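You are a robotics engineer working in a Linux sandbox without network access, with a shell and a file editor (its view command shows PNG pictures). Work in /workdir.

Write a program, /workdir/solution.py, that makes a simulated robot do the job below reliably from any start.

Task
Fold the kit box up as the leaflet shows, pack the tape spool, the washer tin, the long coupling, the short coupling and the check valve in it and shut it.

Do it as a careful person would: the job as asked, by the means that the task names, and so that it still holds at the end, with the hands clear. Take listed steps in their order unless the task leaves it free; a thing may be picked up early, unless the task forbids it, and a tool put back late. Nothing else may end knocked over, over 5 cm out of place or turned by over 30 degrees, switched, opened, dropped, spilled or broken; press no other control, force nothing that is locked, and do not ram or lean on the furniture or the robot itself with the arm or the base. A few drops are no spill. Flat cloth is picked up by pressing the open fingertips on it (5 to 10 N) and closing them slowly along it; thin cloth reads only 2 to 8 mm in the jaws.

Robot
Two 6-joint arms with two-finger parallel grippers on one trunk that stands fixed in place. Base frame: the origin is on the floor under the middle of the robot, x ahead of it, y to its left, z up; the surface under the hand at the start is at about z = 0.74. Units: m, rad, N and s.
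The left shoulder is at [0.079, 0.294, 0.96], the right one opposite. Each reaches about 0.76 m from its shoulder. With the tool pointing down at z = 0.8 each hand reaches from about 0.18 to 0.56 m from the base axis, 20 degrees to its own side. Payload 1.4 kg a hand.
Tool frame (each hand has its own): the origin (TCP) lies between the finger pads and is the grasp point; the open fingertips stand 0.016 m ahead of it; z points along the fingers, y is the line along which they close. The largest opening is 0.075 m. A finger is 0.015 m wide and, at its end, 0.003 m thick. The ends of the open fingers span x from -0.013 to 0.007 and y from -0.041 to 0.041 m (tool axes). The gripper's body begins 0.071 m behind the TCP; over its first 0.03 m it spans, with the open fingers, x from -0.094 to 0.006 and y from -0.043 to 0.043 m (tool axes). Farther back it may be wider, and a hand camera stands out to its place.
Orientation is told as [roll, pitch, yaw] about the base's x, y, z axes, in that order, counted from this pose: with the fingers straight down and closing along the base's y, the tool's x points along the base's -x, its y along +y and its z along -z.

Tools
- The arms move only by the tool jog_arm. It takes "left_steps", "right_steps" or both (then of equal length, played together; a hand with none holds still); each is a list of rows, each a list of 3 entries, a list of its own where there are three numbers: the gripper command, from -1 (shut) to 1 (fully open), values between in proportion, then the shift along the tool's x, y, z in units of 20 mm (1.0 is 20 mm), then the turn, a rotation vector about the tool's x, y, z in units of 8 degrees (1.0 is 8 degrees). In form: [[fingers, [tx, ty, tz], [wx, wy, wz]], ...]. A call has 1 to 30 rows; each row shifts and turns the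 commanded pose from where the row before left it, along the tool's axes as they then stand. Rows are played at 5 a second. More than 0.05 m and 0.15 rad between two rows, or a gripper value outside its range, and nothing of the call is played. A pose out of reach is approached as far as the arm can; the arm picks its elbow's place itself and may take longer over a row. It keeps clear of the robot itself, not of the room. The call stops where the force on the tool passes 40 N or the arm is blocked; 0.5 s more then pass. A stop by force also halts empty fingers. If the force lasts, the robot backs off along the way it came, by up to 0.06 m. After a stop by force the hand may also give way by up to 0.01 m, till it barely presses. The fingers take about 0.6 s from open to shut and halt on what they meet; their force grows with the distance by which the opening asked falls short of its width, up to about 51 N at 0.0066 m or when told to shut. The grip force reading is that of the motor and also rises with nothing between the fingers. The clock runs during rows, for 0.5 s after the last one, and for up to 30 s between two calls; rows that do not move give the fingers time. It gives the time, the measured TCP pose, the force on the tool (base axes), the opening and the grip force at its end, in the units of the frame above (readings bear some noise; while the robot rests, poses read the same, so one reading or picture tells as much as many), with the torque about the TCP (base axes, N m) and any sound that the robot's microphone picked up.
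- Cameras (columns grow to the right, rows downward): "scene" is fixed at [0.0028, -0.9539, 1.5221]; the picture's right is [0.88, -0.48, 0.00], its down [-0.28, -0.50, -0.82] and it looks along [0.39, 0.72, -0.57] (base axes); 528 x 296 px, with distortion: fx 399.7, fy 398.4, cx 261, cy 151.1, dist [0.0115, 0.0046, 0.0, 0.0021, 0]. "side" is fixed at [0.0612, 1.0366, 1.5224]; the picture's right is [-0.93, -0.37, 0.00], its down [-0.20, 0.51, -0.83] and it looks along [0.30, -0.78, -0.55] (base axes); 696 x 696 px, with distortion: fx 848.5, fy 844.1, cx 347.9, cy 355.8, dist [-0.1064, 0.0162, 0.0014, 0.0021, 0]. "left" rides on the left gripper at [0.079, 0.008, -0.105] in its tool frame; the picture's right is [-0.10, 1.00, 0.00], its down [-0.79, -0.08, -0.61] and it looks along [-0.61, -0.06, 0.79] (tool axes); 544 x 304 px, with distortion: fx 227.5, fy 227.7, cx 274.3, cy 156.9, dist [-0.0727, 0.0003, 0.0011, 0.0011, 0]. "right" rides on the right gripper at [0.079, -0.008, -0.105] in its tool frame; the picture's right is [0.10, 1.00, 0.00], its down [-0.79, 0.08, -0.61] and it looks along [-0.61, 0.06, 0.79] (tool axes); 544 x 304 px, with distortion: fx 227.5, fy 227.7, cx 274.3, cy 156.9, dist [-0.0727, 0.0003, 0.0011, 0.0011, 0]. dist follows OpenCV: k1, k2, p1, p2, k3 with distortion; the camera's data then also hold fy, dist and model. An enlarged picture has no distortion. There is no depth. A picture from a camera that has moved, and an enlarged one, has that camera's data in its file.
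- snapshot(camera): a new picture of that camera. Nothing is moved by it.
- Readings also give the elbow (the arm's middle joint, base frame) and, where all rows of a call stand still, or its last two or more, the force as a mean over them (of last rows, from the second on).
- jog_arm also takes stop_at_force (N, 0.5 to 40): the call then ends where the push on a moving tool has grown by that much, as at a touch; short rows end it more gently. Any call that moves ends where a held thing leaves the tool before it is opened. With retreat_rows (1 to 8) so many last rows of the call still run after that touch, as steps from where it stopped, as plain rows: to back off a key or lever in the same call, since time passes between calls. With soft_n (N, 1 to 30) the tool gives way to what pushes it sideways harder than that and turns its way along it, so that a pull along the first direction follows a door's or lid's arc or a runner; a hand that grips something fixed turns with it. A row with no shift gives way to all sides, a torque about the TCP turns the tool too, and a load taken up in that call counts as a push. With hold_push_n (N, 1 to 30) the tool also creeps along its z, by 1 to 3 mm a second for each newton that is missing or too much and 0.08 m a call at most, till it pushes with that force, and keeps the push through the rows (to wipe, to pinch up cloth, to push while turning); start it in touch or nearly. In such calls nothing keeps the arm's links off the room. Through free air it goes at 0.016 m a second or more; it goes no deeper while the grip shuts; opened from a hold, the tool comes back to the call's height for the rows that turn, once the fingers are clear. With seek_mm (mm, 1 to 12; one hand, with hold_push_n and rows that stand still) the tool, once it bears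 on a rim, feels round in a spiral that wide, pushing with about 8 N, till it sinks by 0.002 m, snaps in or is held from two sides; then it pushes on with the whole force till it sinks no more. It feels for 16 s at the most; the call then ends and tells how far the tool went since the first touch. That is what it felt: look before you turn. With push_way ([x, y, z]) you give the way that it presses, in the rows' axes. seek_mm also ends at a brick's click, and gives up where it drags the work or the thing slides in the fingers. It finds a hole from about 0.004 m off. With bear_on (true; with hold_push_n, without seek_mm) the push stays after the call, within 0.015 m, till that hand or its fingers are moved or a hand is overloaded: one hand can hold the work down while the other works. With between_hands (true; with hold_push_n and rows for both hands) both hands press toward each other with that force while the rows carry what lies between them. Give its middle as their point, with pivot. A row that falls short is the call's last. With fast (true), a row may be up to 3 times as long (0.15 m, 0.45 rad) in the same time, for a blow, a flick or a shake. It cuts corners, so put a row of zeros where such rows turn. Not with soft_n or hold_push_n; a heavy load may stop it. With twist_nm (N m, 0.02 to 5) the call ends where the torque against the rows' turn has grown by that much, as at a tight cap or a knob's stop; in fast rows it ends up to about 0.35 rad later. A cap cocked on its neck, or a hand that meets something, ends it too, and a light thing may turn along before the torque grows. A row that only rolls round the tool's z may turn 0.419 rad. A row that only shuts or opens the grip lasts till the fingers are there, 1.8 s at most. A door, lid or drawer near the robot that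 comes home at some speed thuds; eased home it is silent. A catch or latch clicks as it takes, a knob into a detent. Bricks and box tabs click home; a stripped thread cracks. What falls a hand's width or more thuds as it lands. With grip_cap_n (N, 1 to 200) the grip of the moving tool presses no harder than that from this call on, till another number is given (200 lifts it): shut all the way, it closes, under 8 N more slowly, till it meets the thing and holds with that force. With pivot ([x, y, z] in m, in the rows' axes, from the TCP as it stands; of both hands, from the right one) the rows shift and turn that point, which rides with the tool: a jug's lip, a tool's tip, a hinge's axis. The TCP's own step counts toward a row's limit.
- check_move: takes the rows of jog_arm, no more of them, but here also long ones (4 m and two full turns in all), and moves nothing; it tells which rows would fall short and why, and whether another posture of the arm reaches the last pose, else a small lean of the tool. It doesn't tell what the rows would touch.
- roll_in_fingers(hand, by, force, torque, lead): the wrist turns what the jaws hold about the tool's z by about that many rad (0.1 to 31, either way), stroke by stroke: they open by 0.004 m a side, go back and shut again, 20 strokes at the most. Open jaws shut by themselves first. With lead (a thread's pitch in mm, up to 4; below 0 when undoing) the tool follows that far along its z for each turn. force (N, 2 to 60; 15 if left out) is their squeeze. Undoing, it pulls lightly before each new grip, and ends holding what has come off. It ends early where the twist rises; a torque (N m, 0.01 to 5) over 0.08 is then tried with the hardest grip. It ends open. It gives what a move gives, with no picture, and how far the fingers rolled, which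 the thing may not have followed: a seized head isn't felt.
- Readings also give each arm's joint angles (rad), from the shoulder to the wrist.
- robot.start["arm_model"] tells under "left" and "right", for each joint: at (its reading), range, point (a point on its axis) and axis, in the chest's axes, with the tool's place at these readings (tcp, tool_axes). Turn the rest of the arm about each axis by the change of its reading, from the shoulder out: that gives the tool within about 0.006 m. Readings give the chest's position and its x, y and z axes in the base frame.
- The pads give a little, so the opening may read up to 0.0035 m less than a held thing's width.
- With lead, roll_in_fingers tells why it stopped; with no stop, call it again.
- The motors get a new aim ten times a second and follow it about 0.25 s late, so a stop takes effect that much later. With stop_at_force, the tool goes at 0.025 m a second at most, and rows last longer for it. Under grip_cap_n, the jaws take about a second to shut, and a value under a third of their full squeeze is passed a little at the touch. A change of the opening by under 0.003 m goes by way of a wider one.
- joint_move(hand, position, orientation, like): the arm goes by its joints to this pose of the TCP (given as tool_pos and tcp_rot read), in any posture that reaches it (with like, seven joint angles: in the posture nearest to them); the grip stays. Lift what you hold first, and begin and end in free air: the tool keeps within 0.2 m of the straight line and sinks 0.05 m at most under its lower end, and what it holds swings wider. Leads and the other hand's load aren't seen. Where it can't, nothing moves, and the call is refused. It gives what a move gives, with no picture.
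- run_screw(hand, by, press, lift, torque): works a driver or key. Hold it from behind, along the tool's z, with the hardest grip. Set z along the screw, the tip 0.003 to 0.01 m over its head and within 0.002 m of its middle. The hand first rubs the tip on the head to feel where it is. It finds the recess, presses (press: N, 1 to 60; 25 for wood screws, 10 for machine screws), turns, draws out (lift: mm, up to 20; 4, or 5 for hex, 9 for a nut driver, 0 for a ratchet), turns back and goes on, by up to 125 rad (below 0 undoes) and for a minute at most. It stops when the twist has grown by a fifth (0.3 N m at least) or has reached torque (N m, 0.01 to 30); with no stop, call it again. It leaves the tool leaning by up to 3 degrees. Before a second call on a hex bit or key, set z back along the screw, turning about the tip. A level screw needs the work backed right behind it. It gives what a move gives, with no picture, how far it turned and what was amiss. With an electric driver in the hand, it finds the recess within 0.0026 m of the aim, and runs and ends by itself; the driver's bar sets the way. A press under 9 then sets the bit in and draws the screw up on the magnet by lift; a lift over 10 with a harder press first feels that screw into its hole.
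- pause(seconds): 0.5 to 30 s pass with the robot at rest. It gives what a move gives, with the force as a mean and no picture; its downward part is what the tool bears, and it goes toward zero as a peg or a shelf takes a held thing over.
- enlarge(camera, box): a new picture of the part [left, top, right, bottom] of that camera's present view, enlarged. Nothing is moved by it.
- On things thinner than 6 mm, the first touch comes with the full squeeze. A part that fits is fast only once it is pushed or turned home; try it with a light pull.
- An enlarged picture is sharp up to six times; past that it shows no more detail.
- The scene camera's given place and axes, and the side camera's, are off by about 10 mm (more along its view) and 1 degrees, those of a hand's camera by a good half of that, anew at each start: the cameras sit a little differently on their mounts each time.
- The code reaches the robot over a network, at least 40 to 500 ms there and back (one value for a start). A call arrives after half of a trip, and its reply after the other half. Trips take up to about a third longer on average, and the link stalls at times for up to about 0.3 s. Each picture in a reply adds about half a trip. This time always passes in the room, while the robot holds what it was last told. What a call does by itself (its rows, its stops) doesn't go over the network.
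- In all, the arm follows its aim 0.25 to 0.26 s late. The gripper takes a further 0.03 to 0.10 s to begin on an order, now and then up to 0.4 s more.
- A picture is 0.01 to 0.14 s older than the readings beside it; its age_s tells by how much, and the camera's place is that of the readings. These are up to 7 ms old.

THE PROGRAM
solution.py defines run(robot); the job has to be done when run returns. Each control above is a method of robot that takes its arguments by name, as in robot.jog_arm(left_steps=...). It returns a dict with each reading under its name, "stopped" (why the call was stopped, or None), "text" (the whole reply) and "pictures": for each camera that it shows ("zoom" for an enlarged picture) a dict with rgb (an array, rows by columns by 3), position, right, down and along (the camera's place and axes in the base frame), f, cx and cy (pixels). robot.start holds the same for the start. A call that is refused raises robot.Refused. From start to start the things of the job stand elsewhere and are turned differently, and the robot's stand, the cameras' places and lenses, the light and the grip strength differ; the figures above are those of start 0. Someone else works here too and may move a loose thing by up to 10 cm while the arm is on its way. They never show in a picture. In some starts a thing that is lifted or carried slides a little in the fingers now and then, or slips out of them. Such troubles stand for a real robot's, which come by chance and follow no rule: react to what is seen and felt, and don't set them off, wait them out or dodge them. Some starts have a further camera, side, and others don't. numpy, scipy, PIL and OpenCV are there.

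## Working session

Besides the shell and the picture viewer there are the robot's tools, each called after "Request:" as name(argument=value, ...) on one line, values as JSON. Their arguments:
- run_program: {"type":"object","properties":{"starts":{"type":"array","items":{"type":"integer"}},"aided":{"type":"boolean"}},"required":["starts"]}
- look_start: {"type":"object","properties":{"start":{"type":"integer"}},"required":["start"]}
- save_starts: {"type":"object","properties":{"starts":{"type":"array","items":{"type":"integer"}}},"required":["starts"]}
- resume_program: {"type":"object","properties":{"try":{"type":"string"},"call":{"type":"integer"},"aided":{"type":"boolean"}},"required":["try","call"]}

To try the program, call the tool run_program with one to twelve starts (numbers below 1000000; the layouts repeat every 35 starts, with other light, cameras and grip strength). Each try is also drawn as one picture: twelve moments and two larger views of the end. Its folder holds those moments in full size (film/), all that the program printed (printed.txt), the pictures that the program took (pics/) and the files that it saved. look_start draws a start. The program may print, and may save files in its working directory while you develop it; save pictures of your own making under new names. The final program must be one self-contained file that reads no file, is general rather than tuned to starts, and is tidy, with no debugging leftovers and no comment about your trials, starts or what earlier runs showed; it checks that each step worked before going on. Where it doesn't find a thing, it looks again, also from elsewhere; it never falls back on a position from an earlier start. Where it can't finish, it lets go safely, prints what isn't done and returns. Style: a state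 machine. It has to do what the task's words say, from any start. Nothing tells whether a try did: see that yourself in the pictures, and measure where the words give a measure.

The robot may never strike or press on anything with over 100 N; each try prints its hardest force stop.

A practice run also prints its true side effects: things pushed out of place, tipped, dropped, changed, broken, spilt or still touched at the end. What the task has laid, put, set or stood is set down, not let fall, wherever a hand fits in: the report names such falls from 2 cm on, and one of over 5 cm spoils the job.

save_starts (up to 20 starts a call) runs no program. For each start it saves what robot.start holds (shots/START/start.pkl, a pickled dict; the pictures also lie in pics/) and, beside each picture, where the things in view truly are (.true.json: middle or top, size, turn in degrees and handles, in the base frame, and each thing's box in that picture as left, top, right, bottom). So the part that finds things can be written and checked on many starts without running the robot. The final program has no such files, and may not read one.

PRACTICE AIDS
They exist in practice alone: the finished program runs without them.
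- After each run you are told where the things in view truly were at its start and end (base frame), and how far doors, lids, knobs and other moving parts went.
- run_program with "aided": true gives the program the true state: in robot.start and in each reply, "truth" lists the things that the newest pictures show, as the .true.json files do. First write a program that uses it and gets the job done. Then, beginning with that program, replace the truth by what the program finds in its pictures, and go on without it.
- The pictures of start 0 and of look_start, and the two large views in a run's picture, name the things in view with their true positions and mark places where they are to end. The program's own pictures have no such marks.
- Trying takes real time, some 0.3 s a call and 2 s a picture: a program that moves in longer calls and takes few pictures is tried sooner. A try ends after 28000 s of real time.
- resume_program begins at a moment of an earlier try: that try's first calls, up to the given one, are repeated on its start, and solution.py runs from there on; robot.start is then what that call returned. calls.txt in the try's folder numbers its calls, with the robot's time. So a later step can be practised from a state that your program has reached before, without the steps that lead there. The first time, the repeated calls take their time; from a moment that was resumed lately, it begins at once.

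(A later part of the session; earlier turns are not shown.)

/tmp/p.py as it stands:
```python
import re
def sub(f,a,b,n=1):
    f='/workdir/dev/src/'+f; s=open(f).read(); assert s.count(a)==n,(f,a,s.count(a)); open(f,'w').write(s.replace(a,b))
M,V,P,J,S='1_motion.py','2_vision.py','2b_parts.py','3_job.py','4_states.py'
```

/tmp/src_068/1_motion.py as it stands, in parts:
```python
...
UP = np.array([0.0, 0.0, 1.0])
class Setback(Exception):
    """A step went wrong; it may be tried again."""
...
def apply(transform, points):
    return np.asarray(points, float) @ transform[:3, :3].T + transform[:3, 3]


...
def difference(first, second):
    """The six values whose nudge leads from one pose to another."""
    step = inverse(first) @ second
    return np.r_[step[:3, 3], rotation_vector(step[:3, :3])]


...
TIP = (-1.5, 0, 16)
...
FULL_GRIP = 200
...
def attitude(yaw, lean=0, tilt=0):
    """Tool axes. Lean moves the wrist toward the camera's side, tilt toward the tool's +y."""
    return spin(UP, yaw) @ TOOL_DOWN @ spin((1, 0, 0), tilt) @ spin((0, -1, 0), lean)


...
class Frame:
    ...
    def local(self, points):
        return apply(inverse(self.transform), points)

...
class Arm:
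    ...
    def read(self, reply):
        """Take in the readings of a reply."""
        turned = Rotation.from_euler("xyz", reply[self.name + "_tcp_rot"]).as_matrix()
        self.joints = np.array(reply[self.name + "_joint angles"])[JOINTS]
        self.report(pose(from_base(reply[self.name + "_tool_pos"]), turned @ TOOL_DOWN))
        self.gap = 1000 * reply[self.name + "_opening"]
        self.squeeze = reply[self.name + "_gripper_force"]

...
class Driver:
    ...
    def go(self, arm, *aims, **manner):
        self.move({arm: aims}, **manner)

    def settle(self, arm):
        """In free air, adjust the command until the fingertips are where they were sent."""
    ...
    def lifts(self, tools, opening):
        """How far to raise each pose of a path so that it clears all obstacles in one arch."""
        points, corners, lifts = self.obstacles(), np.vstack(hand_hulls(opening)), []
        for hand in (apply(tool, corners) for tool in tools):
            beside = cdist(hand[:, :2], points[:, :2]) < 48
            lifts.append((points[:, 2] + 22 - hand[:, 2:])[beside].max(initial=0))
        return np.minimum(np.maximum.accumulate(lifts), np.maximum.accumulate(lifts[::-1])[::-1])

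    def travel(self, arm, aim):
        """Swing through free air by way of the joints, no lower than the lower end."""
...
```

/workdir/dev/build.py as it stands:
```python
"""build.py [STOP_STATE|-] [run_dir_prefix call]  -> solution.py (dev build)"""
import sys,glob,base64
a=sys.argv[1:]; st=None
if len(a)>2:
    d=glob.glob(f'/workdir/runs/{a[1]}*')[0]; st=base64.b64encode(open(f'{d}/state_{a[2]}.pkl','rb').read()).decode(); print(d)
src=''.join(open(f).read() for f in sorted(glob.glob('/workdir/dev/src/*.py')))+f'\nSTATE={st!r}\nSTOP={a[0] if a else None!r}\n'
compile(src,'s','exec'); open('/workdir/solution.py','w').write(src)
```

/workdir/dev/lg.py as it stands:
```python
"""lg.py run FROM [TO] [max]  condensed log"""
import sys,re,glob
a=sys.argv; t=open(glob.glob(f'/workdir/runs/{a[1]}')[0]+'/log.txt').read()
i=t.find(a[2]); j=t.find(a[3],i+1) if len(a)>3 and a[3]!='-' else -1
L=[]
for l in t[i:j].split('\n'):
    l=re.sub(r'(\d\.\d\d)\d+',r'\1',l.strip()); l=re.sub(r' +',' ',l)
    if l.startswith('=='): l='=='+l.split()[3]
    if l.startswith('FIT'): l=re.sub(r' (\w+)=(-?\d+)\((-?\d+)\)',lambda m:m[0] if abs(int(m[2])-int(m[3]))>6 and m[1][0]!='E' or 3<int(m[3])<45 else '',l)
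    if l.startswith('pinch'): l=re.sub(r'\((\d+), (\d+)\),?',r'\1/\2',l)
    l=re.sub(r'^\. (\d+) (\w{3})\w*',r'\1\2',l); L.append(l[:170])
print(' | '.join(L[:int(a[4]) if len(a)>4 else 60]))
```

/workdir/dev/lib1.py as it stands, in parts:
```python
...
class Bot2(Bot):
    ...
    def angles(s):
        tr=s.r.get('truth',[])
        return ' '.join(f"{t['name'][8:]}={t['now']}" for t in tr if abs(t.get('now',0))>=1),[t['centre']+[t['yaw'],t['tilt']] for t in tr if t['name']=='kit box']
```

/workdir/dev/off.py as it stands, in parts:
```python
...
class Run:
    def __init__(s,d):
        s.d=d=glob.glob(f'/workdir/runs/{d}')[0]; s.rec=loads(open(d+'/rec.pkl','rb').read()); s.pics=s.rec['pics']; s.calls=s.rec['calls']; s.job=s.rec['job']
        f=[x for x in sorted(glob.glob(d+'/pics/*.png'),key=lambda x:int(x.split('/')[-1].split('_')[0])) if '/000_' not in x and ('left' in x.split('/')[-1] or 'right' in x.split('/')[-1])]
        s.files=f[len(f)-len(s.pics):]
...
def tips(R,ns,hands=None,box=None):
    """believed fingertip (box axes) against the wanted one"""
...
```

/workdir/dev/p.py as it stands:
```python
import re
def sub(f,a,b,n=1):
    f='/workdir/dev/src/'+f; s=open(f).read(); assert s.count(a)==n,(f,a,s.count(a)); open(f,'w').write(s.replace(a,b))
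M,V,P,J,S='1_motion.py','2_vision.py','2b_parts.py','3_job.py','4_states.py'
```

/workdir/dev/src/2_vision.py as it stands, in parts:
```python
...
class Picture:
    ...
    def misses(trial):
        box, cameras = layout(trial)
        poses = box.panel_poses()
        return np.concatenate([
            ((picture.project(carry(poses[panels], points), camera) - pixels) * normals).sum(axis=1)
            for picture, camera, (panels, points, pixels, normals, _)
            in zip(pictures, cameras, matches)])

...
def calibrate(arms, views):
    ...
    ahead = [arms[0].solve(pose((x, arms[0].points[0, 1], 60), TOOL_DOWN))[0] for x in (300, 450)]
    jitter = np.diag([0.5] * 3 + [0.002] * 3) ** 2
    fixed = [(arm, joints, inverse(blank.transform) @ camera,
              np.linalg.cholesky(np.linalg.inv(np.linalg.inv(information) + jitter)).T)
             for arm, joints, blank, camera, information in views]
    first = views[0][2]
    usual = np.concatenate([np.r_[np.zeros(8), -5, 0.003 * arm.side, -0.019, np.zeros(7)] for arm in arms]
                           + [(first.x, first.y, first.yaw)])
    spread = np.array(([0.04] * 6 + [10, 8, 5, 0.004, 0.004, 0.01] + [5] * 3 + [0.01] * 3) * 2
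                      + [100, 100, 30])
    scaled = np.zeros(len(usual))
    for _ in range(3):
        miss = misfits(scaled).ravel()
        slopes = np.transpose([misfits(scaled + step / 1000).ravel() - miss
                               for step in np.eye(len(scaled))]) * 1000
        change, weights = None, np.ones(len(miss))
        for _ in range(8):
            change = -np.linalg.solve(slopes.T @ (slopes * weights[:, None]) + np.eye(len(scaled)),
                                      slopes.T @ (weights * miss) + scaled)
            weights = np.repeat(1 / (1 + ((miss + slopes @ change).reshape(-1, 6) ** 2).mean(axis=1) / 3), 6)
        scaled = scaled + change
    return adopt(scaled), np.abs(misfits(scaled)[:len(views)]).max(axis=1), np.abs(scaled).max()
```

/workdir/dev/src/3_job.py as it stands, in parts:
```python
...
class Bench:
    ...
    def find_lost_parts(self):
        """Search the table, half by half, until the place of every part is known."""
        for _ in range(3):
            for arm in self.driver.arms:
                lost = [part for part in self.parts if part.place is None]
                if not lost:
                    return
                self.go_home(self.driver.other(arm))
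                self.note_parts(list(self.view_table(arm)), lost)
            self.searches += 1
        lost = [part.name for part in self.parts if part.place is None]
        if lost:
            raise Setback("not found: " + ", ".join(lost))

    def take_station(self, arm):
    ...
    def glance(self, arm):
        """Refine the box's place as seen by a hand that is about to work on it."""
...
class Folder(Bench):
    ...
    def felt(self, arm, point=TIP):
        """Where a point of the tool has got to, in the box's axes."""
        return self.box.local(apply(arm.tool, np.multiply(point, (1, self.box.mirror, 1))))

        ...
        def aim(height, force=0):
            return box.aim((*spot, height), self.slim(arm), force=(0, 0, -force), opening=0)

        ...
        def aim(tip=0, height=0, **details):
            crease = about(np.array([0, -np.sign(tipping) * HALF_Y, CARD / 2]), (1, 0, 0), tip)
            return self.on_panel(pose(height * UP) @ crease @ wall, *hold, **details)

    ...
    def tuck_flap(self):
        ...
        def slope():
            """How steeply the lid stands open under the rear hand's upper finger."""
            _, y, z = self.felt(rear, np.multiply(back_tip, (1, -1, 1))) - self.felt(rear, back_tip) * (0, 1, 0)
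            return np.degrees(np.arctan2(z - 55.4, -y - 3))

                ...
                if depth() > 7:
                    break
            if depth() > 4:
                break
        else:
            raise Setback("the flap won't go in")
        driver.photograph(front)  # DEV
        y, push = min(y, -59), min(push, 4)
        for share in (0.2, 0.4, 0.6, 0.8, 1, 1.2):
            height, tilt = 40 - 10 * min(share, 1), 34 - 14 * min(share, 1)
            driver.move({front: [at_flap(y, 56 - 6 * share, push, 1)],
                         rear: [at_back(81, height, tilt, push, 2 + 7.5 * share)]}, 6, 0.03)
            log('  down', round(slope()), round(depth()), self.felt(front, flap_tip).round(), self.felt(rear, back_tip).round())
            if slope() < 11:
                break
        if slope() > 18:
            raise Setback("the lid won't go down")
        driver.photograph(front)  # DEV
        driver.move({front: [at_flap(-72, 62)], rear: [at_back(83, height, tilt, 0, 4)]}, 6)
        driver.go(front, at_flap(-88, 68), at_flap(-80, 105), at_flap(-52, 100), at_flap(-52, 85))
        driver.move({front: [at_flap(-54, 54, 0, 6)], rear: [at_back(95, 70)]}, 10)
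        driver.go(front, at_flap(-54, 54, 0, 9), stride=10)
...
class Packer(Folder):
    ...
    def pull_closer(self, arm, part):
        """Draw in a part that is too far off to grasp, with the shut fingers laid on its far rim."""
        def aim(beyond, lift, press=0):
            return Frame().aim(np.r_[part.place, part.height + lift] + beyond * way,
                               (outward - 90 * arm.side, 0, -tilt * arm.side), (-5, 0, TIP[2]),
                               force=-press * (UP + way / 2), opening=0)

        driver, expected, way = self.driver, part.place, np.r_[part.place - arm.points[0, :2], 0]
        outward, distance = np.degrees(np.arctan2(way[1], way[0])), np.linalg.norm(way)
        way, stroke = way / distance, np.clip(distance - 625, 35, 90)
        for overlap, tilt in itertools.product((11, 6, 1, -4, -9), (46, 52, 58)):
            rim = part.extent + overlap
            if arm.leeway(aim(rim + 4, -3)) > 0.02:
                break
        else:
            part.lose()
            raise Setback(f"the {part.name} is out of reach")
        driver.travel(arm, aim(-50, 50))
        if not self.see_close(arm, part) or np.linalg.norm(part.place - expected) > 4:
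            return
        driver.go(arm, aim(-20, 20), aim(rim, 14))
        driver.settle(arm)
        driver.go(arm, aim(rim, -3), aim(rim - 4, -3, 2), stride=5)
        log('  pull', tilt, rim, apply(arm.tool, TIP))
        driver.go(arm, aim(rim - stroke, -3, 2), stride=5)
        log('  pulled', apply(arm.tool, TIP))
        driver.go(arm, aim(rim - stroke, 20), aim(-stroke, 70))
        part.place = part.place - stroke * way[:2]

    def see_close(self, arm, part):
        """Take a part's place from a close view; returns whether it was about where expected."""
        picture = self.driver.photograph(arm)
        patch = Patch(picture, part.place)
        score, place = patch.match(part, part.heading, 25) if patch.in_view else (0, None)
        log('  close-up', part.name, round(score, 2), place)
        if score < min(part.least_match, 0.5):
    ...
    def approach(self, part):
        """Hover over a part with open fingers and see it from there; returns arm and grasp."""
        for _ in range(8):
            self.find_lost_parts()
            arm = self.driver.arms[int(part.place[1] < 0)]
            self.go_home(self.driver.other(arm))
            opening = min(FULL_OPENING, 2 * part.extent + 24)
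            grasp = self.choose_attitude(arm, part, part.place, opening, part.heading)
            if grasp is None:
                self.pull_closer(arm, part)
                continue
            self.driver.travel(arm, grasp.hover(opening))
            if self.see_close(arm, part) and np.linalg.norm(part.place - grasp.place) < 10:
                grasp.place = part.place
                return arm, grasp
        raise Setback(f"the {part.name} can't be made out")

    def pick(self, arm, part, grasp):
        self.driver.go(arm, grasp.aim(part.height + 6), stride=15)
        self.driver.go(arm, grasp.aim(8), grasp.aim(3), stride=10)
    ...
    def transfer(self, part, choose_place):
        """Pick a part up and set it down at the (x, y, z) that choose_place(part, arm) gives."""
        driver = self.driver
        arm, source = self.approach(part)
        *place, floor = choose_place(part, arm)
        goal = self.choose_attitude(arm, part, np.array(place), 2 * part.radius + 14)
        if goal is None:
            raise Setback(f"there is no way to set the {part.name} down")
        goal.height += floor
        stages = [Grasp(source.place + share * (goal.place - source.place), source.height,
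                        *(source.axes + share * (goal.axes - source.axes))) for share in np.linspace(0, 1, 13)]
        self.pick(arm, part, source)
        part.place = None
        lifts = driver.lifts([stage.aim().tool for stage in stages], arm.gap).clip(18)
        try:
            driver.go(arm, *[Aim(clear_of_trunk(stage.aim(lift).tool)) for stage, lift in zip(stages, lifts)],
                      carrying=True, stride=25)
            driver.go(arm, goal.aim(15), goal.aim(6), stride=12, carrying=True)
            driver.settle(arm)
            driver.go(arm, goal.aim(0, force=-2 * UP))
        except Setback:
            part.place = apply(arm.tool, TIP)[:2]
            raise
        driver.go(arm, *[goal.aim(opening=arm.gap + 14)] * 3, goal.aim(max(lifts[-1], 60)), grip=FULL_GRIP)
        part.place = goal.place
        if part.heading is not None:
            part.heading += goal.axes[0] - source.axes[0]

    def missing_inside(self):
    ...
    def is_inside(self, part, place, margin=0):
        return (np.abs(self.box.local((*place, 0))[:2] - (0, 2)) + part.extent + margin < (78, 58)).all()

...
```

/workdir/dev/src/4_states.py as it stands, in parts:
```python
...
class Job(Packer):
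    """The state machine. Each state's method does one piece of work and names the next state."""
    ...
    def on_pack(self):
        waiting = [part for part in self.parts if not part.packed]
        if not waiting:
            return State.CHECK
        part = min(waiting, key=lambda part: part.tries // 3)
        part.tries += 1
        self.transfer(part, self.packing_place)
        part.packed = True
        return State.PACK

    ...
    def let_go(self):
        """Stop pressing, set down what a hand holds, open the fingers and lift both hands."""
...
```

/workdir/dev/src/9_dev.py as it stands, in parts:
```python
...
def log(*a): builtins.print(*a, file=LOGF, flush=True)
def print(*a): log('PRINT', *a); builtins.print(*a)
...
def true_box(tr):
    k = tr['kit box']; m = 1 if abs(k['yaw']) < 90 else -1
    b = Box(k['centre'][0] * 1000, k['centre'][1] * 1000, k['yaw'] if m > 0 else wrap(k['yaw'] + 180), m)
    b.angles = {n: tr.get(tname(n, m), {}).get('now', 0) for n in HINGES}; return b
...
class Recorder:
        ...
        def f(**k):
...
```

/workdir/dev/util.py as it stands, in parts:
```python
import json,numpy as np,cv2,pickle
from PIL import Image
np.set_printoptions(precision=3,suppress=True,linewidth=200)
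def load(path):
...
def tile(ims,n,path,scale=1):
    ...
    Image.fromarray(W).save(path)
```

```bash
cd /workdir; cat > /tmp/a.py <<'E'
exec(open('/workdir/dev/off.py').read())
np.set_printoptions(precision=3)
for n,k in (('070_start35',591),('070_start37',93),('070_start51',62)):
    R=Run(n)
    for c in R.calls:
        if c['n'] in (k-2,k-1,k,k+1):
            r=c['r']; h='left' if k==62 else 'right'
            print(c['n'],c['args'],r[h+'_tool_pos'],r[h+'_force'],r[h+'_opening'],r[h+'_joint angles'],[l for l in r['text'].split('\n') if not l.startswith(('left_','right_','chest','clock'))] if c['n']==k else '')
    tips(R,range(k-4,k+2))
E
python /tmp/a.py; sed -n '591p' runs/070_start35/calls.txt | cut -c1-600;  sed -n '93p' runs/070_start37/calls.txt | cut -c1-600; grep -h "out of reach, appr" runs/*/log.txt | cut -c1-60 | awk '{print $3}' | sort | uniq -c
```

```text
589 {'right_steps': 3} [0.4243, -0.0024, 0.7681] [6.1, 2.5, -1.7] 0.0333 [0.658, 0.806, 0.0, 1.567, 0.438, 1.33, -0.67] 
590 {'right_steps': 3} [0.424, -0.0018, 0.7646] [0.3, 0.0, 7.7] 0.0333 [0.66, 0.81, 0.0, 1.58, 0.414, 1.33, -0.668] 
591 {'grip_cap_n': 200, 'right_steps': 10} [0.4249, -0.0022, 0.7657] [-0.1, 0.5, 0.5] 0.0473 [0.656, 0.808, 0.0, 1.578, 0.415, 1.33, -0.67] ["right hand out of reach, approached as far as the arm can: row 1 (row 1: the arm can't take that pose from this posture; short by 0.0 m and 0.052 rad)", "right joints allow a turn about the tool's z of: [2.793, -1.396]"]
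592 {'grip_cap_n': 200, 'left_steps': 3} [0.4249, -0.0022, 0.7657] [-0.3, -0.2, 0.4] 0.0473 [0.656, 0.808, 0.0, 1.578, 0.415, 1.33, -0.67] 
587 transfer r [45. 34. 77.] err [-1.7 -3.7 -3.8] F [0. 0. 0.] w 33.3
588 transfer r [45. 34. 11.] err [-4.2 -1.6 -2.6] F [0. 0. 0.] w 33.3
589 transfer r [45. 34. 11.] err [ 0.   0.1 -2. ] F [0. 0. 0.] w 33.3
590 transfer r [45. 34.  5.] err [0.3 1.1 1.9] F [ 0.  0. -2.] w 33.3
591 transfer r [45. 34. 80.] err [ -0.3   2.1 -73.5] F [0. 0. 0.] w 47.3
592 insist l [-58. 372. 170.] err [-1.9  0.5 -0.6] F [0. 0. 0.] w 0.0
91 {'right_steps': 3} [0.4674, -0.4598, 0.7657] [-6.8, 3.1, 3.2] 0.0332 [-0.375, 0.764, 0.0, 1.644, 0.442, 1.567, -0.003] 
92 {'right_steps': 3} [0.4674, -0.4602, 0.7644] [0.0, 0.8, 8.2] 0.0332 [-0.377, 0.766, 0.0, 1.646, 0.438, 1.566, -0.005] 
93 {'grip_cap_n': 200, 'right_steps': 9} [0.4686, -0.4597, 0.7664] [0.3, -0.1, 1.0] 0.0471 [-0.374, 0.763, 0.0, 1.646, 0.44, 1.567, -0.003] ["right hand out of reach, approached as far as the arm can: row 1 (row 1: the arm can't take that pose from this posture; short by 0.0 m and 0.052 rad)", "right joints allow a turn about the tool's z of: [2.094, -2.094]"]
94 {'grip_cap_n': 200, 'left_steps': 3} [0.4686, -0.4597, 0.7664] [1.1, -0.1, -0.2] 0.0471 [-0.374, 0.763, 0.0, 1.646, 0.44, 1.567, -0.003] 
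89 transfer r [ 104. -400.    8.] err [-3.2  0.4  0.2] F [0. 0. 0.] w 33.2
90 transfer r [ 104. -400.    8.] err [-2.2  0.4  0. ] F [0. 0. 0.] w 33.2
91 transfer r [ 104. -400.    8.] err [ 0.4 -0.5  0.1] F [0. 0. 0.] w 33.2
92 transfer r [ 104. -400.    2.] err [ 0.1 -0.7  5. ] F [ 0.  0. -2.] w 33.2
93 transfer r [ 104. -400.   62.] err [  1.2  -0.2 -54.5] F [0. 0. 0.] w 47.1
94 insist l [-71. 375. 175.] err [ 0.1 -0.5  0.5] F [0. 0. 0.] w 0.0
60 {'left_steps': 3} [0.4347, 0.3841, 0.7627] [-6.4, -0.5, 4.9] 0.0489 [-0.225, 0.667, 0.0, 1.833, 0.436, 1.562, 0.005] 
61 {'left_steps': 3} [0.4351, 0.3844, 0.7603] [-0.3, 0.7, 10.7] 0.0489 [-0.225, 0.67, 0.0, 1.84, 0.421, 1.562, 0.003] 
62 {'grip_cap_n': 200, 'left_steps': 9} [0.435, 0.3843, 0.7553] [-0.4, 0.2, 3.7] 0.0628 [-0.227, 0.682, 0.0, 1.843, 0.407, 1.56, 0.003] ["left joints allow a turn about the tool's z of: [2.094, -2.094]", 'stops so far: 1, the hardest at 40 N', 'stopped in row 1 (left hand): the force on the tool passed its limit at 40 N (the readings are from after the stop); the commanded pose is now the measured one']
63 {'grip_cap_n': 200, 'left_steps': 9, 'right_steps': 9} [0.4341, 0.3841, 0.8196] [-0.9, 0.6, -2.9] 0.0628 [-0.225, 0.541, 0.0, 1.775, 0.616, 1.564, 0.005] 
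58 transfer l [ 50. 433.   9.] err [-2.9  0.6  1.2] F [0. 0. 0.] w 49.0
59 transfer l [ 50. 433.   9.] err [-2.7  0.1  1.1] F [0. 0. 0.] w 49.0
60 transfer l [ 50. 433.   9.] err [-1.2  0.2 -0.5] F [0. 0. 0.] w 48.9
61 transfer l [ 50. 433.   3.] err [-0.3  0.6  3.4] F [ 0.  0. -2.] w 48.9
62 transfer l [ 50. 433.  63.] err [ -0.6   0.4 -62.8] F [0. 0. 0.] w 62.8
63 transfer l [ 50. 433.  63.] err [-1.7  0.6  0.9] F [0. 0. 0.] w 62.8 r [ -58. -283.  170.] err [-2.6 -0.4 -1.7] F [0. 0. 0.] w 0.0
591 1420.5 s jog_arm
93 259.6 s jog_arm
      1 ['right
      1 carry_by_wall
      2 crease
      8 hand
      2 let_go
     10 take_station
      2 transfer
      2 work
```

```bash
cd /workdir; for s in 54 42 38; do python dev/lg.py 070_start$s '== SHUT' - 200 | tr '|' '\n' | grep -v part | awk '/ down /{p=1} p{print} /pressed/{if(p) exit}' | tr '\n' '|'; echo; echo; done; python dev/lg.py 070_start42 '== CREASE_LID' '== PACK' 400 | tr '|' '\n' | grep -E "==|FIT|pinch|table|press|raised" | cut -c1-110 | tr '\n' '|'
```

```text
 down 23 10 [ -1. -58. 52.] [ 0. 80. 41.] | 612tuc lid=64 flap=112 y=-43 | down 20 11 [ -2. -59. 48.] [ 0. 78. 41.] | 613tuc flap=115 y=-45 yaw=-1 | down 18 12 [ -2. -59. 46.] [-0. 77. 42.] | 614tuc lid=68 flap=112 | down 16 8 [ -4. -62. 43.] [-1. 78. 42.] | 615tuc lid=71 | down 12 6 [ -4. -65. 41.] [-1. 77. 41.] | 616tuc flap=110 | down 12 5 [ -4. -65. 41.] [-1. 78. 41.] | 618tuc flap=103 | 619tuc back=86 lid=77 flap=90 x=392 y=-50 | 620tuc top=84 inner=95 | 621tuc top=86 inner=93 | pressed [ -1.3 -50. 85.7] |

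 down 23 12 [ -1. -59. 52.] [ 0. 77. 41.] | 881tuc flap=116 y=48 yaw=1 | down 21 14 [ -1. -59. 49.] [ 1. 75. 41.] | 882tuc lid=64 | down 20 13 [ -2. -59. 47.] [ 0. 76. 43.] | 883tuc lid=68 flap=112 | down 16 8 [ -3. -64. 42.] [-0. 76. 42.] | 884tuc lid=70 flap=110 | down 14 5 [ -4. -67. 39.] [-0. 76. 42.] | down 14 4 [ -4. -67. 39.] [-1. 76. 42.] | 887tuc flap=103 | 888tuc back=86 lid=79 flap=93 | 889tuc back=89 lid=94 flap=86 EnB=91 | pressed [ -2.5 -57.6 47.9] |

 down 23 12 [ -2. -56. 52.] [ 0. 80. 41.] | 621tuc lid=63 flap=114 y=-44 | down 21 13 [ -3. -57. 50.] [ 0. 78. 41.] | 622tuc lid=65 | down 17 12 [ -4. -58. 46.] [-1. 78. 41.] | 623tuc lid=68 | down 14 9 [ -5. -61. 43.] [-2. 78. 41.] | 624tuc lid=71 flap=110 | down 11 6 [ -6. -64. 40.] [-2. 78. 40.] | 625tuc lid=74 | down 10 5 [ -6. -64. 40.] [-2. 79. 39.] | 627tuc back=87 lid=83 flap=92 yaw=-1 | 629tuc lid=95 flap=85 | pressed [ -8.6 -58.3 48.2] |

==370 | FIT#20 0.89 439.0 38.3 0.1 (440 40 0) | FIT#21 0.82 439.7 39.7 0.3 (440 40 0) | table [-136.2 214.1 -1.9] | pinch (-130, 214) False [51/15 50/13 50/10 49/10 35/0] | FIT#22 0.87 438.2 39.0 -0.0 (439 41 0) Wn=10(9) | ==394 | FIT#23 0.82 438.9 40.6 0.3 (439 41 0) | table [-137.2 215.6 -1.8] | pinch (-130, 214) True [49/10 48/15 48/12 40/15 39/14 39/13 39/12] | FIT#24 0.89 437.9 39.4 0.1 (439 42 0) Wn=22(22) | ==412 | FIT#25 0.88 383.8 41.3 0.6 (384 43 1) Wn=21(22) | FIT#26 0.85 387.2 43.1 0.5 (384 43 1) | table [132.9 213.9 0.6] | pinch 130/214 False [39/16 39/15 18/0] | FIT#27 0.88 382.9 41.4 -0.2 (384 43 0) Wn=19(22) | ==438 | FIT#28 0.89 438.0 38.1 -0.1 (439 40 0) Wn=21(22) | FIT#29 0.83 438.8 39.4 0.1 (439 40 0) | table [-136.6 214.4 -1.5] | pinch (-130, 214) True [47/9 46/10 41/10 38/14 37/12 37/11 36/16] | FIT#30 0.90 437.1 38.1 -0.1 (438 40 0) Wn=32(31)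 | ==465 | FIT#31 0.88 385.3 38.8 0.5 (386 41 1) Wn=32(31) | FIT#32 0.84 389.0 40.3 0.4 (386 41 1) | table [135.2 213. 0.7] | pinch 130/214 False [40/13 19/5] | FIT#33 0.88 385.4 38.8 0.8 (386 40 1) Wn=31(31) | ==490 | FIT#34 0.85 389.4 40.3 0.6 (386 40 1) | table [134.7 212.6 0.8] | pinch 130/214 False [39/16 39/16 21/0] | FIT#35 0.87 386.0 38.3 -0.3 (387 40 0) Wn=31(31) | ==504 | FIT#36 0.84 389.7 39.5 -0.4 (387 40 0) | table [134.8 214.6 -0.4] | pinch 130/214 False [39/12 17/4] | FIT#37 0.88 386.1 37.8 -0.6 (387 40 -1) Wn=31(31) | ==516 | FIT#38 0.85 389.5 39.2 -0.7 (387 40 -1) | table [134.6 214. 0.6] | pinch 130/214 False [40/13 40/13 40/11 21/0] | FIT#39 0.86 385.6 37.7 -1.3 (387 39 -1) Wn=31(31) | ==533 | FIT#40 0.84 389.3 39.2 -1.4 (387 39 -1) | table [135. 213.4 0.8] | pinch 130/214 False [39/15 15/4] | FIT#41 0.85 385.5 37.0 -1.3 (386 39 -1) Wn=31(31) | ==544 | FIT#42 0.84 389.0 38.3 -1.5 (386 39 -1) | table [135.4 212.5 0.8] | pinch 130/214 False [40/13 17/3] | FIT#43 0.86 385.5 36.9 -1.9 (386 39 -2) Wn=30(31) | ==555 | FIT#44 0.85 388.8 38.4 -2.0 (386 39 -2) | table [134. 213.7 0.4] | pinch 130/214 False [40/12 27/1] | FIT#45 0.86 385.4 36.4 -1.8 (386 38 -2) Wn=31(31) | ==567 | FIT#46 0.83 388.8 37.9 -1.9 (386 38 -2) | table [135.3 213. 0.7] | pinch 130/214 False [39/16 39/16 39/16 15/0] | FIT#47 0.85 385.5 36.0 -2.5 (386 38 -2) Wn=31(31) | ==584 | FIT#48 0.83 389.1 37.8 -2.6 (386 38 -2) | table [136.5 212.9 0.7] | pinch 130/214 False [37/12 14/4] | FIT#49 0.85 386.2 35.3 -2.3 (387 38 -2) Wn=31(31) | ==598 | FIT#50 0.83 389.8 37.1 -2.4 (387 38 -2) | table [135.1 212.9 0.9] | pinch 130/214 False [39/10 19/5] | FIT#51 0.86 386.9 34.6 -2.3 (388 37 -2) Wn=31(31) | ==611 | FIT#52 0.84 390.2 36.3 -2.5 (388 37 -2) | table [134.7 213.3 0.8] | pinch 130/214 False [41/12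 41/12 20/0] | FIT#53 0.86 387.1 34.8 -2.4 (388 37 -2) Wn=31(31) | ==627 | FIT#54 0.84 390.7 36.3 -2.4 (388 37 -2) | table [135.2 213.4 0.7] | pinch 130/214 False [40/12 40/12 25/0] | FIT#55 0.88 386.5 35.2 -2.9 (388 37 -3) Wn=30(31) | ==642 | FIT#56 0.83 390.0 36.3 -3.1 (388 37 -3) | table [135.4 213.4 0.6] | pinch 130/214 False [40/13 40/12 40/11 21/0] | FIT#57 0.88 385.9 35.4 -4.0 (387 37 -4) Wn=30(31) | ==656 | FIT#58 0.83 389.2 36.8 -4.2 (387 37 -4) | table [133.1 213.7 0.6] | pinch 130/214 False [40/14 40/12 39/16 39/15 39/15 14/0] | FIT#59 0.87 385.1 32.5 -3.4 (386 34 -3) Wn=31(31) Wf=4(6) | ==674 | FIT#60 0.84 388.4 33.7 -3.5 (386 34 -3) | table [133.4 213.8 0.8] | pinch 130/214 True [41/15 40/14 40/13 40/12 40/11 39/15 39/14] | FIT#61 0.86 385.2 32.4 -3.1 (386 34 -3) Wn=31(31) Wf=14(19) | ==693 | FIT#62 0.78 388.3 34.1 -3.2 (386 34 -3) | table [135.9 213.2 0.8] | pinch 130/214 True [39/16 39/15 39/13 39/12 39/10 38/14 38/13] | FIT#63 0.86 386.5 31.3 -2.4 (387 33 -2) Wn=32(31) Wf=23(28) | ==711 | FIT#64 0.88 389.1 32.0 -2.4 (387 33 -2) | table [ 14.1 315.8 -1.2] | pinch (15, 313.3) True [49/16 49/15 48/12 48/10 40/17 39/16 39/16] | FIT#65 0.87 386.9 29.1 -2.6 (388 31 -2) flap=17(15) Wn=32(31) Wf=24(28) | ==728 | FIT#66 0.88 389.7 30.3 -2.7 (388 31 -2) | table [ 11.8 316.7 -1.2] | pinch (15, 313.3) True [48/10 42/9 39/14 39/13 39/11 38/15 38/14] | FIT#67 0.86 387.3 26.1 -2.6 (388 28 -2) flap=27(26) Wn=32(31) Wf=24(28) | ==745 | ==745 | raised ('wing', -1) (65.16, 33.51) | raised ('wing', -1) (73.83, 33.47) | pressed ('wing', -1) 169.02 34.41 | raised ('wing', 1) (81.66, 27.92) | pressed ('wing', 1) 167.05 28.73 | raised flap (72.70, 31.32) | pressed flap 109.00 32.66 | FIT#68 0.85 387.5 26.4 -2.7 (388 28 -2) | ==779 | ==779 | FIT#69 0.83 381.7 32.7 -0.7 (383 35 -1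) back=15(41) | ==791 |
```

```bash
cd /workdir; cat > dev/e37.py <<'E'
exec(open('/workdir/dev/off.py').read())
rows=[]
for d in sorted(sum((glob.glob('/workdir/runs/'+p) for p in sys.argv[1].split(',')),[])):
    R=Run(d.split('/')[-1]); C=R.calls
    L=re.findall(r'pinch \((.*?)\) (\w+) \[(.*)\]',open(d+'/log.txt').read()); k=0
    for i,c in enumerate(C):
        if c['by']=='crease' and c['args'].get('grip_cap_n')==16 and max(v for a,v in c['args'].items() if 'steps' in a)>8:
            if k>=len(L): break
            e,held,tr=L[k]; k+=1; e=np.array(eval(e)); n=tr.count('(')
            name=('flap' if e[1]>300 else 'W' if e[1]>100 else 'S')+'nf'[int(e[0]>0)]
            arm=[a for a in R.job.driver.arms if a.name+'_steps' in c['args']][0]
            fits=[f for f in R.rec['fits'] if C[R.pics[f['pics'][-1]]['call']]['n']<=c['n']]; b=fits[-1]['box']
            inward=np.array([0,-1,0] if name[0]=='f' else [-np.sign(e[0]),0,0]); o=[]
            for cc in C[i-1:i+2]:
                a=copy.copy(arm); a.heading=cc['arms'][a.name]['heading']; a.read(cc['r'])
                t=sorted([b.local(apply(a.tool,(-1.5,s*a.gap/2,16)))-np.r_[e,0] for s in (1,-1)],key=lambda p:p@inward)
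                o+=[t[0]@inward,t[0][2],t[1]@inward,t[1][2]]
            o=np.array(o); z0=o[1]; o[1::2]-=z0; o[1]=z0
            rows.append((name,d[14:].replace('_start','.'),held=='True',n,o))
pickle.dump(rows,open('/tmp/pin.pkl','wb'))
for nm in ('Sn','Sf','Wn','Wf','flapf'):
    for h in (True,False):
        a=np.array([r[4] for r in rows if r[0]==nm and r[2]==h and r[1]!='070.42'])
        if len(a): print(nm,h,len(a),a.mean(0),'sd',a.std(0)[4:8])
for r in rows:
    if not r[2] or r[1]=='070.42' and r[0]=='Wf': print(*r[:4],r[4][[0,3,4,5,6,7,9,11]])
E
python dev/e37.py '068*,070*'
```

```text
Sn True 46 [-5.8 -0.5 66.8  6.1 -2.6  2.  51.1  1.7 -2.4  4.3 48.4  1.9] sd [1.8 0.4 1.7 0.6]
Sn False 2 [-6.3 -1.2 66.1  6.  -2.6  2.  51.6  1.6 -2.6  4.1 51.1  1.8] sd [2.8 0.  0.6 0.5]
Sf True 44 [-4.5 -2.7 67.8  7.3  1.   2.6 50.8  2.8  1.9  5.6 51.   3. ] sd [1.5 0.8 1.1 0.9]
Sf False 16 [-5.4 -2.6 67.   7.2  1.   2.5 50.5  2.7  3.1  5.3 49.6  3. ] sd [1.4 0.8 0.7 0.9]
Wn True 44 [-5.8 -2.1 58.8  5.4 -1.5  2.4 45.   2.  -0.9  4.2 44.6  2.1] sd [1.5 0.3 2.3 0.3]
Wn False 4 [-6.8 -3.4 57.8  5.3 -4.3  2.4 45.3  1.7 -4.   3.9 44.2  1.7] sd [0.8 0.2 1.4 0.1]
Wf True 46 [-4.5 -2.8 60.   6.5  1.2  2.2 42.7  2.4  2.6  4.5 43.4  2.5] sd [1.5 0.8 1.2 0.9]
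Wf False 10 [-5.4 -2.8 59.1  6.4  0.6  2.1 42.9  2.4  1.7  4.4 43.6  2.4] sd [0.6 0.7 0.9 0.9]
flapf True 41 [-3.  -2.9 61.5  6.  -0.   2.2 46.7  2.1  0.5  4.  45.5  1.9] sd [1.3 0.4 1.9 0.2]
flapf False 3 [-3.  -2.6 61.4  5.9 -0.8  2.  48.7  1.9 -0.3  3.9 49.   1.6] sd [1.4 0.3 0.3 0.2]
Sf 068.1 False 5 [-4.7  7.1  0.4  4.1 51.8  4.4  6.9  4.3]
Wn 068.1 False 6 [-7.3  5.4 -4.   2.4 47.3  1.8  3.9  1.5]
Sf 068.10 False 5 [-6.   6.7 -0.7  1.7 51.2  1.5  4.8  1.8]
Sf 068.11 False 5 [-5.   7.4  1.1  3.9 51.3  4.2  6.7  4.4]
Wn 068.11 False 4 [-6.4  5.4 -3.3  2.2 45.7  1.6  4.3  2. ]
Sf 068.3 False 6 [-4.1  7.7  2.6  1.4 51.2  2.1  4.7  2.5]
Wn 068.3 False 7 [-6.8  5.2 -4.3  2.4 43.7  1.6  3.7  1.4]
Wf 068.3 False 6 [-4.4  7.4  0.9  3.5 41.9  4.4  4.8  3.5]
Wf 068.4 False 4 [-5.5  6.6 -0.7  2.9 42.2  3.   4.9  2.9]
Sf 068.5 False 4 [-4.6  7.2 -0.   3.  51.1  3.3  6.   3.5]
Sf 068.5 False 4 [-6.1  7.1  0.6  1.8 50.9  2.   5.   2.3]
Sf 068.5 False 4 [-6.5  6.8 -0.1  1.8 50.2  1.8  4.5  2.1]
Wf 068.5 False 5 [-6.   6.4  1.2  1.7 42.9  2.   4.1  2.2]
Sf 068.7 False 3 [-5.7  7.  -0.7  3.3 50.3  3.2  6.2  3.3]
Sf 068.7 False 4 [-7.4  6.6  0.   2.3 49.4  2.2  5.1  2.4]
Sf 068.8 False 2 [-5.1  7.3  5.2  1.9 49.6  1.8  2.2  2.2]
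Wf 068.8 False 7 [-3.7  6.7  1.7  2.4 45.1  2.9  4.9  2.9]
Wf 068.9 False 7 [-3.3  6.8  0.4  2.6 42.7  2.9  5.1  3. ]
Sf 070.35 False 6 [-5.3  7.5  1.2  3.3 50.5  3.8  6.6  4. ]
Wf 070.35 False 4 [-7.2  5.9  0.8  1.8 42.4  2.   4.3  2. ]
Wf 070.35 False 4 [-4.8  6.3  0.9  1.7 43.2  1.7  4.4  2.1]
Wf 070.35 False 4 [-6.3  5.8  0.5  2.2 42.1  2.1  4.2  2.2]
Sn 070.37 False 5 [-6.3  5.8 -5.4  2.  51.   1.2  3.6  1.3]
Wn 070.37 False 5 [-6.5  5.5 -5.5  2.7 44.4  1.8  3.8  1.7]
flapf 070.37 False 5 [-2.1  6.2  0.5  2.3 48.5  2.2  4.   2. ]
Sn 070.41 False 5 [-6.3  6.2  0.1  2.1 52.1  2.1  4.7  2.3]
Sf 070.42 False 4 [-6.1  7.1 -1.3  3.7 50.   3.5  6.1  3.7]
Sf 070.42 False 4 [-5.7  7.2 -0.2  3.1 50.   3.   6.2  3.5]
Wn 070.42 False 5 [-6.4  5.3 -3.1  3.2 47.7  2.7  5.1  2.8]
Wf 070.42 False 3 [-2.9  7.   3.5  0.9 42.4  1.3  3.3  1.4]
Wf 070.42 False 2 [-5.1  6.3  2.2  0.8 42.4  1.   1.4  0.9]
Wf 070.42 False 3 [-4.8  6.4  3.   0.6 42.4  0.9  3.3  1.5]
Wf 070.42 False 2 [-4.6  6.3  2.3  1.7 41.7  2.   2.8  2.4]
Wf 070.42 False 4 [-4.3  6.4  2.4  0.8 42.6  1.3  3.5  1.5]
Wf 070.42 False 2 [-5.1  6.4  3.2  0.7 41.8  1.1  1.3  1. ]
Wf 070.42 False 2 [-5.3  6.3  2.4  0.9 42.9  1.2  1.5  1.2]
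Wf 070.42 False 2 [-3.9  6.5  2.5  1.1 42.7  1.5  2.4  1.5]
Wf 070.42 False 4 [-5.1  6.2  2.2  1.  41.1  1.2  3.5  1.6]
Wf 070.42 False 2 [-6.2  5.9  1.9  1.2 39.2  1.2  1.5  1.1]
Wf 070.42 False 2 [-4.9  6.3  2.6  0.6 42.   0.9  1.4  1. ]
Wf 070.42 False 3 [-4.8  6.3  2.3  0.9 43.1  1.1  3.3  1.4]
Wf 070.42 False 3 [-4.9  6.3  2.4  0.8 42.4  1.2  3.3  1.4]
Wf 070.42 False 4 [-5.2  6.2  2.3  1.  42.5  1.4  3.5  1.6]
Wf 070.42 False 6 [-2.8  6.9  2.5  1.2 42.4  1.5  3.3  1.5]
Wf 070.42 True 7 [-3.4  6.8  2.6  0.5 43.4  0.9  3.4  1.5]
Wf 070.42 True 7 [-5.8  6.3  2.5  0.8 41.9  1.   3.1  1.4]
Sf 070.48 False 4 [-4.9  7.3  2.   2.  49.3  2.4  5.   2.8]
Sf 070.48 False 4 [-4.5  7.3  1.3  3.6 50.3  3.8  6.3  4.1]
flapf 070.48 False 4 [-4.5  5.7 -2.7  1.6 48.5  1.7  4.2  1.5]
Sf 070.52 False 6 [-5.3  7.1  0.4  1.9 49.6  2.2  5.   2.6]
Wf 070.52 False 4 [-5.8  6.1 -0.1  1.2 43.8  1.5  3.5  1.5]
flapf 070.52 False 5 [-2.4  5.9 -0.1  2.1 49.1  1.9  3.5  1.3]
Sf 070.54 False 7 [-3.7  7.7  1.8  2.1 50.5  2.5  5.1  2.7]
Wf 070.54 False 5 [-7.3  5.9  0.2  1.3 42.2  1.5  3.6  1.6]
Sf 070.7 False 5 [-6.7  6.8  0.3  1.9 49.9  2.   5.   2.4]
```

```bash
cd /workdir; cat > dev/e38.py <<'E'
exec(open('/workdir/dev/off.py').read())
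np.set_printoptions(precision=1,linewidth=220)
sp=np.array([0.04] * 6 + [10, 8, 5, 0.004, 0.004, 0.01] + [5] * 3 + [0.01] * 3); A=[]
for d in sorted(sum((glob.glob('/workdir/runs/'+p) for p in sys.argv[1].split(',')),[])):
    R=Run(d.split('/')[-1])
    for a in R.job.driver.arms:
        v=(np.r_[a.offsets,difference(np.eye(4),a.footing),difference(a.stated_mount,a.mount)]-np.r_[np.zeros(8), -5, 0.003 * a.side, -0.019, np.zeros(7)])/sp; A.append(v)
        if np.abs(v).max()>2.3: print(d[14:],a.name[0],v[:6],v[6:12],v[12:], {k:round(R.pics[0]['raw'][k],1) for k in('f','cx','cy')})
print(np.mean(A[::2],0)); print(np.mean(A[1::2],0)); print(np.std(A,0))
E
python dev/e38.py '068*,070*'
```

```text
068_start11 r [-0.2  0.2  0.2  1.1 -0.5 -2.7] [ 1.7  0.2 -0.1 -0.8 -1.4  0.5] [-0.5 -0.9 -0.5  0.6  0.8 -0. ] {'f': 227.5, 'cx': 274.3, 'cy': 156.9}
068_start3 l [-0.2  0.1  0.2  2.2 -0.4  0.1] [ 2.5  0.5 -0.3 -1.2  0.  -0.7] [ 0.3 -0.8 -3.  -0.9  0.3  0.1] {'f': 227.5, 'cx': 274.3, 'cy': 156.9}
068_start7 r [ 0.2 -0.1  0.2 -1.7 -0.5  2.6] [-1.1 -1.   0.7  0.6  1.3 -0.3] [ 0.1  0.3  0.4  1.  -0.   0.9] {'f': 227.5, 'cx': 274.3, 'cy': 156.9}
070_start38 l [-0.   0.2  0.4  1.9 -0.4  0.4] [ 2.6  0.7  0.1 -1.2 -0.  -0.7] [ 1.7 -0.7 -0.2 -0.7  0.5 -0.2] {'f': 227.5, 'cx': 274.3, 'cy': 156.9}
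070_start42 r [ 0.2  0.  -0.2 -1.4 -0.5  2.7] [-1.3 -1.1 -0.2  0.1  0.8 -0.4] [ 0.8  0.2  4.4 -0.4 -0.1  0.5] {'f': 227.5, 'cx': 274.3, 'cy': 156.9}
070_start51 l [ 0.2  0.   0.3 -1.   0.5  0.3] [-0.2  0.   0.7 -1.1  0.3 -0. ] [-0.   0.2  2.4 -0.9 -0.1 -0.1] {'f': 227.5, 'cx': 274.3, 'cy': 156.9}
070_start54 l [ 0.   0.2  0.  -0.8 -0.2  0.4] [-0.2  0.3  0.2 -0.9 -1.1  0. ] [-0.4 -0.3  3.1  0.9 -0.5 -0.3] {'f': 227.5, 'cx': 274.3, 'cy': 156.9}
070_start7 r [ 0.2 -0.1  0.  -1.6 -0.5  2.6] [-1.2 -0.9  0.5  0.6  1.2 -0.4] [ 0.1  0.2  0.5  0.9 -0.   0.9] {'f': 227.5, 'cx': 274.3, 'cy': 156.9}
[-0.   0.2  0.1  0.3  0.1  0.   0.7  0.   0.  -0.4 -0.1 -0.2  0.2  0.   0.1 -0.4  0.2  0. ]
[-0.   0.1  0.1 -0.2 -0.3  0.4  0.3 -0.2  0.3 -0.   0.3  0.1  0.1  0.1  0.2 -0.2  0.1  0.2]
[0.2 0.1 0.2 1.  0.7 1.2 0.9 0.5 0.4 0.6 0.6 0.3 0.6 0.7 1.3 0.6 0.5 0.4]
```

```bash
cd /workdir; python - <<'E'
exec(open('/workdir/dev/p.py').read())
sub(V,"+ [5] * 3 + [0.01] * 3) * 2","+ [5, 5, 12] + [0.01] * 3) * 2")
sub(J,'''        driver.go(arm, *[goal.aim(opening=arm.gap + 14)] * 3, goal.aim(max(lifts[-1], 60)), grip=FULL_GRIP)
        part.place = goal.place
        if part.heading is not None:
            part.heading += goal.axes[0] - source.axes[0]
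''','''        part.place, part.packed = goal.place, floor > 0
        if part.heading is not None:
            part.heading += goal.axes[0] - source.axes[0]
        driver.go(arm, *[goal.aim(opening=arm.gap + 14)] * 3, goal.aim(max(lifts[-1], 60)), grip=FULL_GRIP)
''')
sub(S,'''        part.packed = True
''','')
sub(J,'''        for _ in range(3):
            for arm in self.driver.arms:
                lost''','''        for _ in range(3):
            for arm in self.driver.arms:
                lost''')
sub(J,'''                if not lost:
                    return
''','''                if not lost:
                    return True
''')
sub(J,'''        lost = [part.name for part in self.parts if part.place is None]
        if lost:
            raise Setback("not found: " + ", ".join(lost))
''','''        return all(part.place is not None for part in self.parts)
''')
sub(J,'''Search the table, half by half, until the place of every part is known.''','''Search the table, half by half; returns whether the place of every part is then known.''')
sub(J,'''            self.find_lost_parts()
            arm =''','''            if not self.find_lost_parts():
                break
            arm =''')
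sub(J,'''                return arm, grasp
''','''                return arm, grasp
        if part.tries and part.misses and self.is_inside(part, part.misses[0][0], -25):
            part.place, part.packed = part.misses[0][0], True
            raise Setback(f"the {part.name} went into the box, but can't be made out there")
''')
sub(S,'''        self.find_lost_parts()
        in_the''','''        if not self.find_lost_parts():
            raise Setback("a part is nowhere to be seen")
        in_the''')
sub(S,'''            place = part.place
            try:
                self.approach(part)
            except Setback:
                print(f"The {part.name} was set down in the box, but can't be made out there.")
                part.place = place
            part.packed = self.is_inside(part, part.place, -25)
''','''            try:
                self.approach(part)
            except Setback as setback:
                print(f"While checking the contents: {setback}.")
            part.packed = part.place is not None and self.is_inside(part, part.place, -25)
''')
sub(J,'''        for share in (0.2, 0.4, 0.6, 0.8, 1, 1.2):''','''        for share in np.arange(1, 10) / 5:''')
sub(J,'''            if slope() < 11:''','''            if slope() < 8:''')
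E
cat > dev/src/9z_test.py <<'E'
def tcrease(self, arm, y=214, lean=12, grip=16, push=20, end=1, last=10, load=0.75, opening=65, margin=9, yaw=-90):
    edge = (130, y); inward = np.array([-1., 0, 0])
    def outer(gap): return np.array([TIP[0], -sign * gap / 2, TIP[2]])
    def inner(gap): return outer(-gap)
    def by_outer(height, tilt=-5, gap=opening, **details):
        return self.box.aim(np.r_[edge, height] - margin * inward, (yaw, lean, sign * tilt), outer(gap), **details)
    def by_inner(tilt, gap, height=0, push=0, **details):
        return self.box.aim(pivot + height * UP, (yaw, lean, sign * tilt), inner(gap), force=-push * UP, **details)
    def st():
        o, i = self.felt(arm, outer(arm.gap)), self.felt(arm, inner(arm.gap))
        return f"{arm.gap:.0f}/{arm.squeeze:.0f}/{true_box(TRUTH).angles['wing', 1]:.1f}({130 - o[0]:.0f},{o[2]:.1f};{130 - i[0]:.0f},{i[2]:.1f})"
    driver = self.driver; sign = np.sign(attitude(yaw)[:, 1] @ inward)
    driver.travel(arm, by_outer(60, opening=opening)); self.glance(arm)
    driver.go(arm, by_outer(22), by_outer(12)); driver.go(arm, by_outer(8)); driver.settle(arm)
    driver.go(arm, *[by_outer(-share, force=-share * push * UP) for share in (0, 0.5, 1)], stride=4); tr = [st()]
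    driver.go(arm, *[by_outer(-1, (end + 5) * share - 5, opening - min(15, 30 * share), force=-push * UP,
                              force_at=(0, sign * (80 * min(share, load) - 33), TIP[2]),
                              opening=opening - 30 * share) for share in np.arange(1, 10) / 9], grip=grip)
    gap = arm.gap; pivot = self.felt(arm, inner(gap)); tr.append(st())
    for tilt in range(3, last + 1, 7):
        driver.go(arm, by_inner(tilt, gap, push=push, opening=0), twist=0.04, grip=grip + tilt % 2 * 0.3); tr.append(st())
        held = arm.squeeze > 3 and arm.gap > 20
        if not held: break
        pivot, gap = pivot - inward * (gap - arm.gap), arm.gap
    driver.go(arm, by_inner(tilt, gap, push=10, opening=gap + 5), by_inner(tilt, gap + 5, push=4), by_inner(tilt, gap + 5, 10, opening=gap + 15), by_inner(10, gap, 70))
    return held, tr
def _t(self):
    for k in TRIALS:
        try: held, tr = tcrease(self, self.rear, **k); log('TRY', k, held, *tr)
        except Setback as e: log('TRY', k, e); self.let_go()
    raise Halt
Job.on_crease_lid = _t
TRIALS = [{}, dict(lean=4), dict(lean=20), dict(grip=12), dict(grip=21), dict(push=14), dict(push=26), dict(end=-3, load=0.5), dict(y=195), dict(y=235), dict(margin=14), dict(opening=58)] * 2
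E
python dev/build.py - 070_start42 490
```

```text
/workdir/runs/070_start42
```

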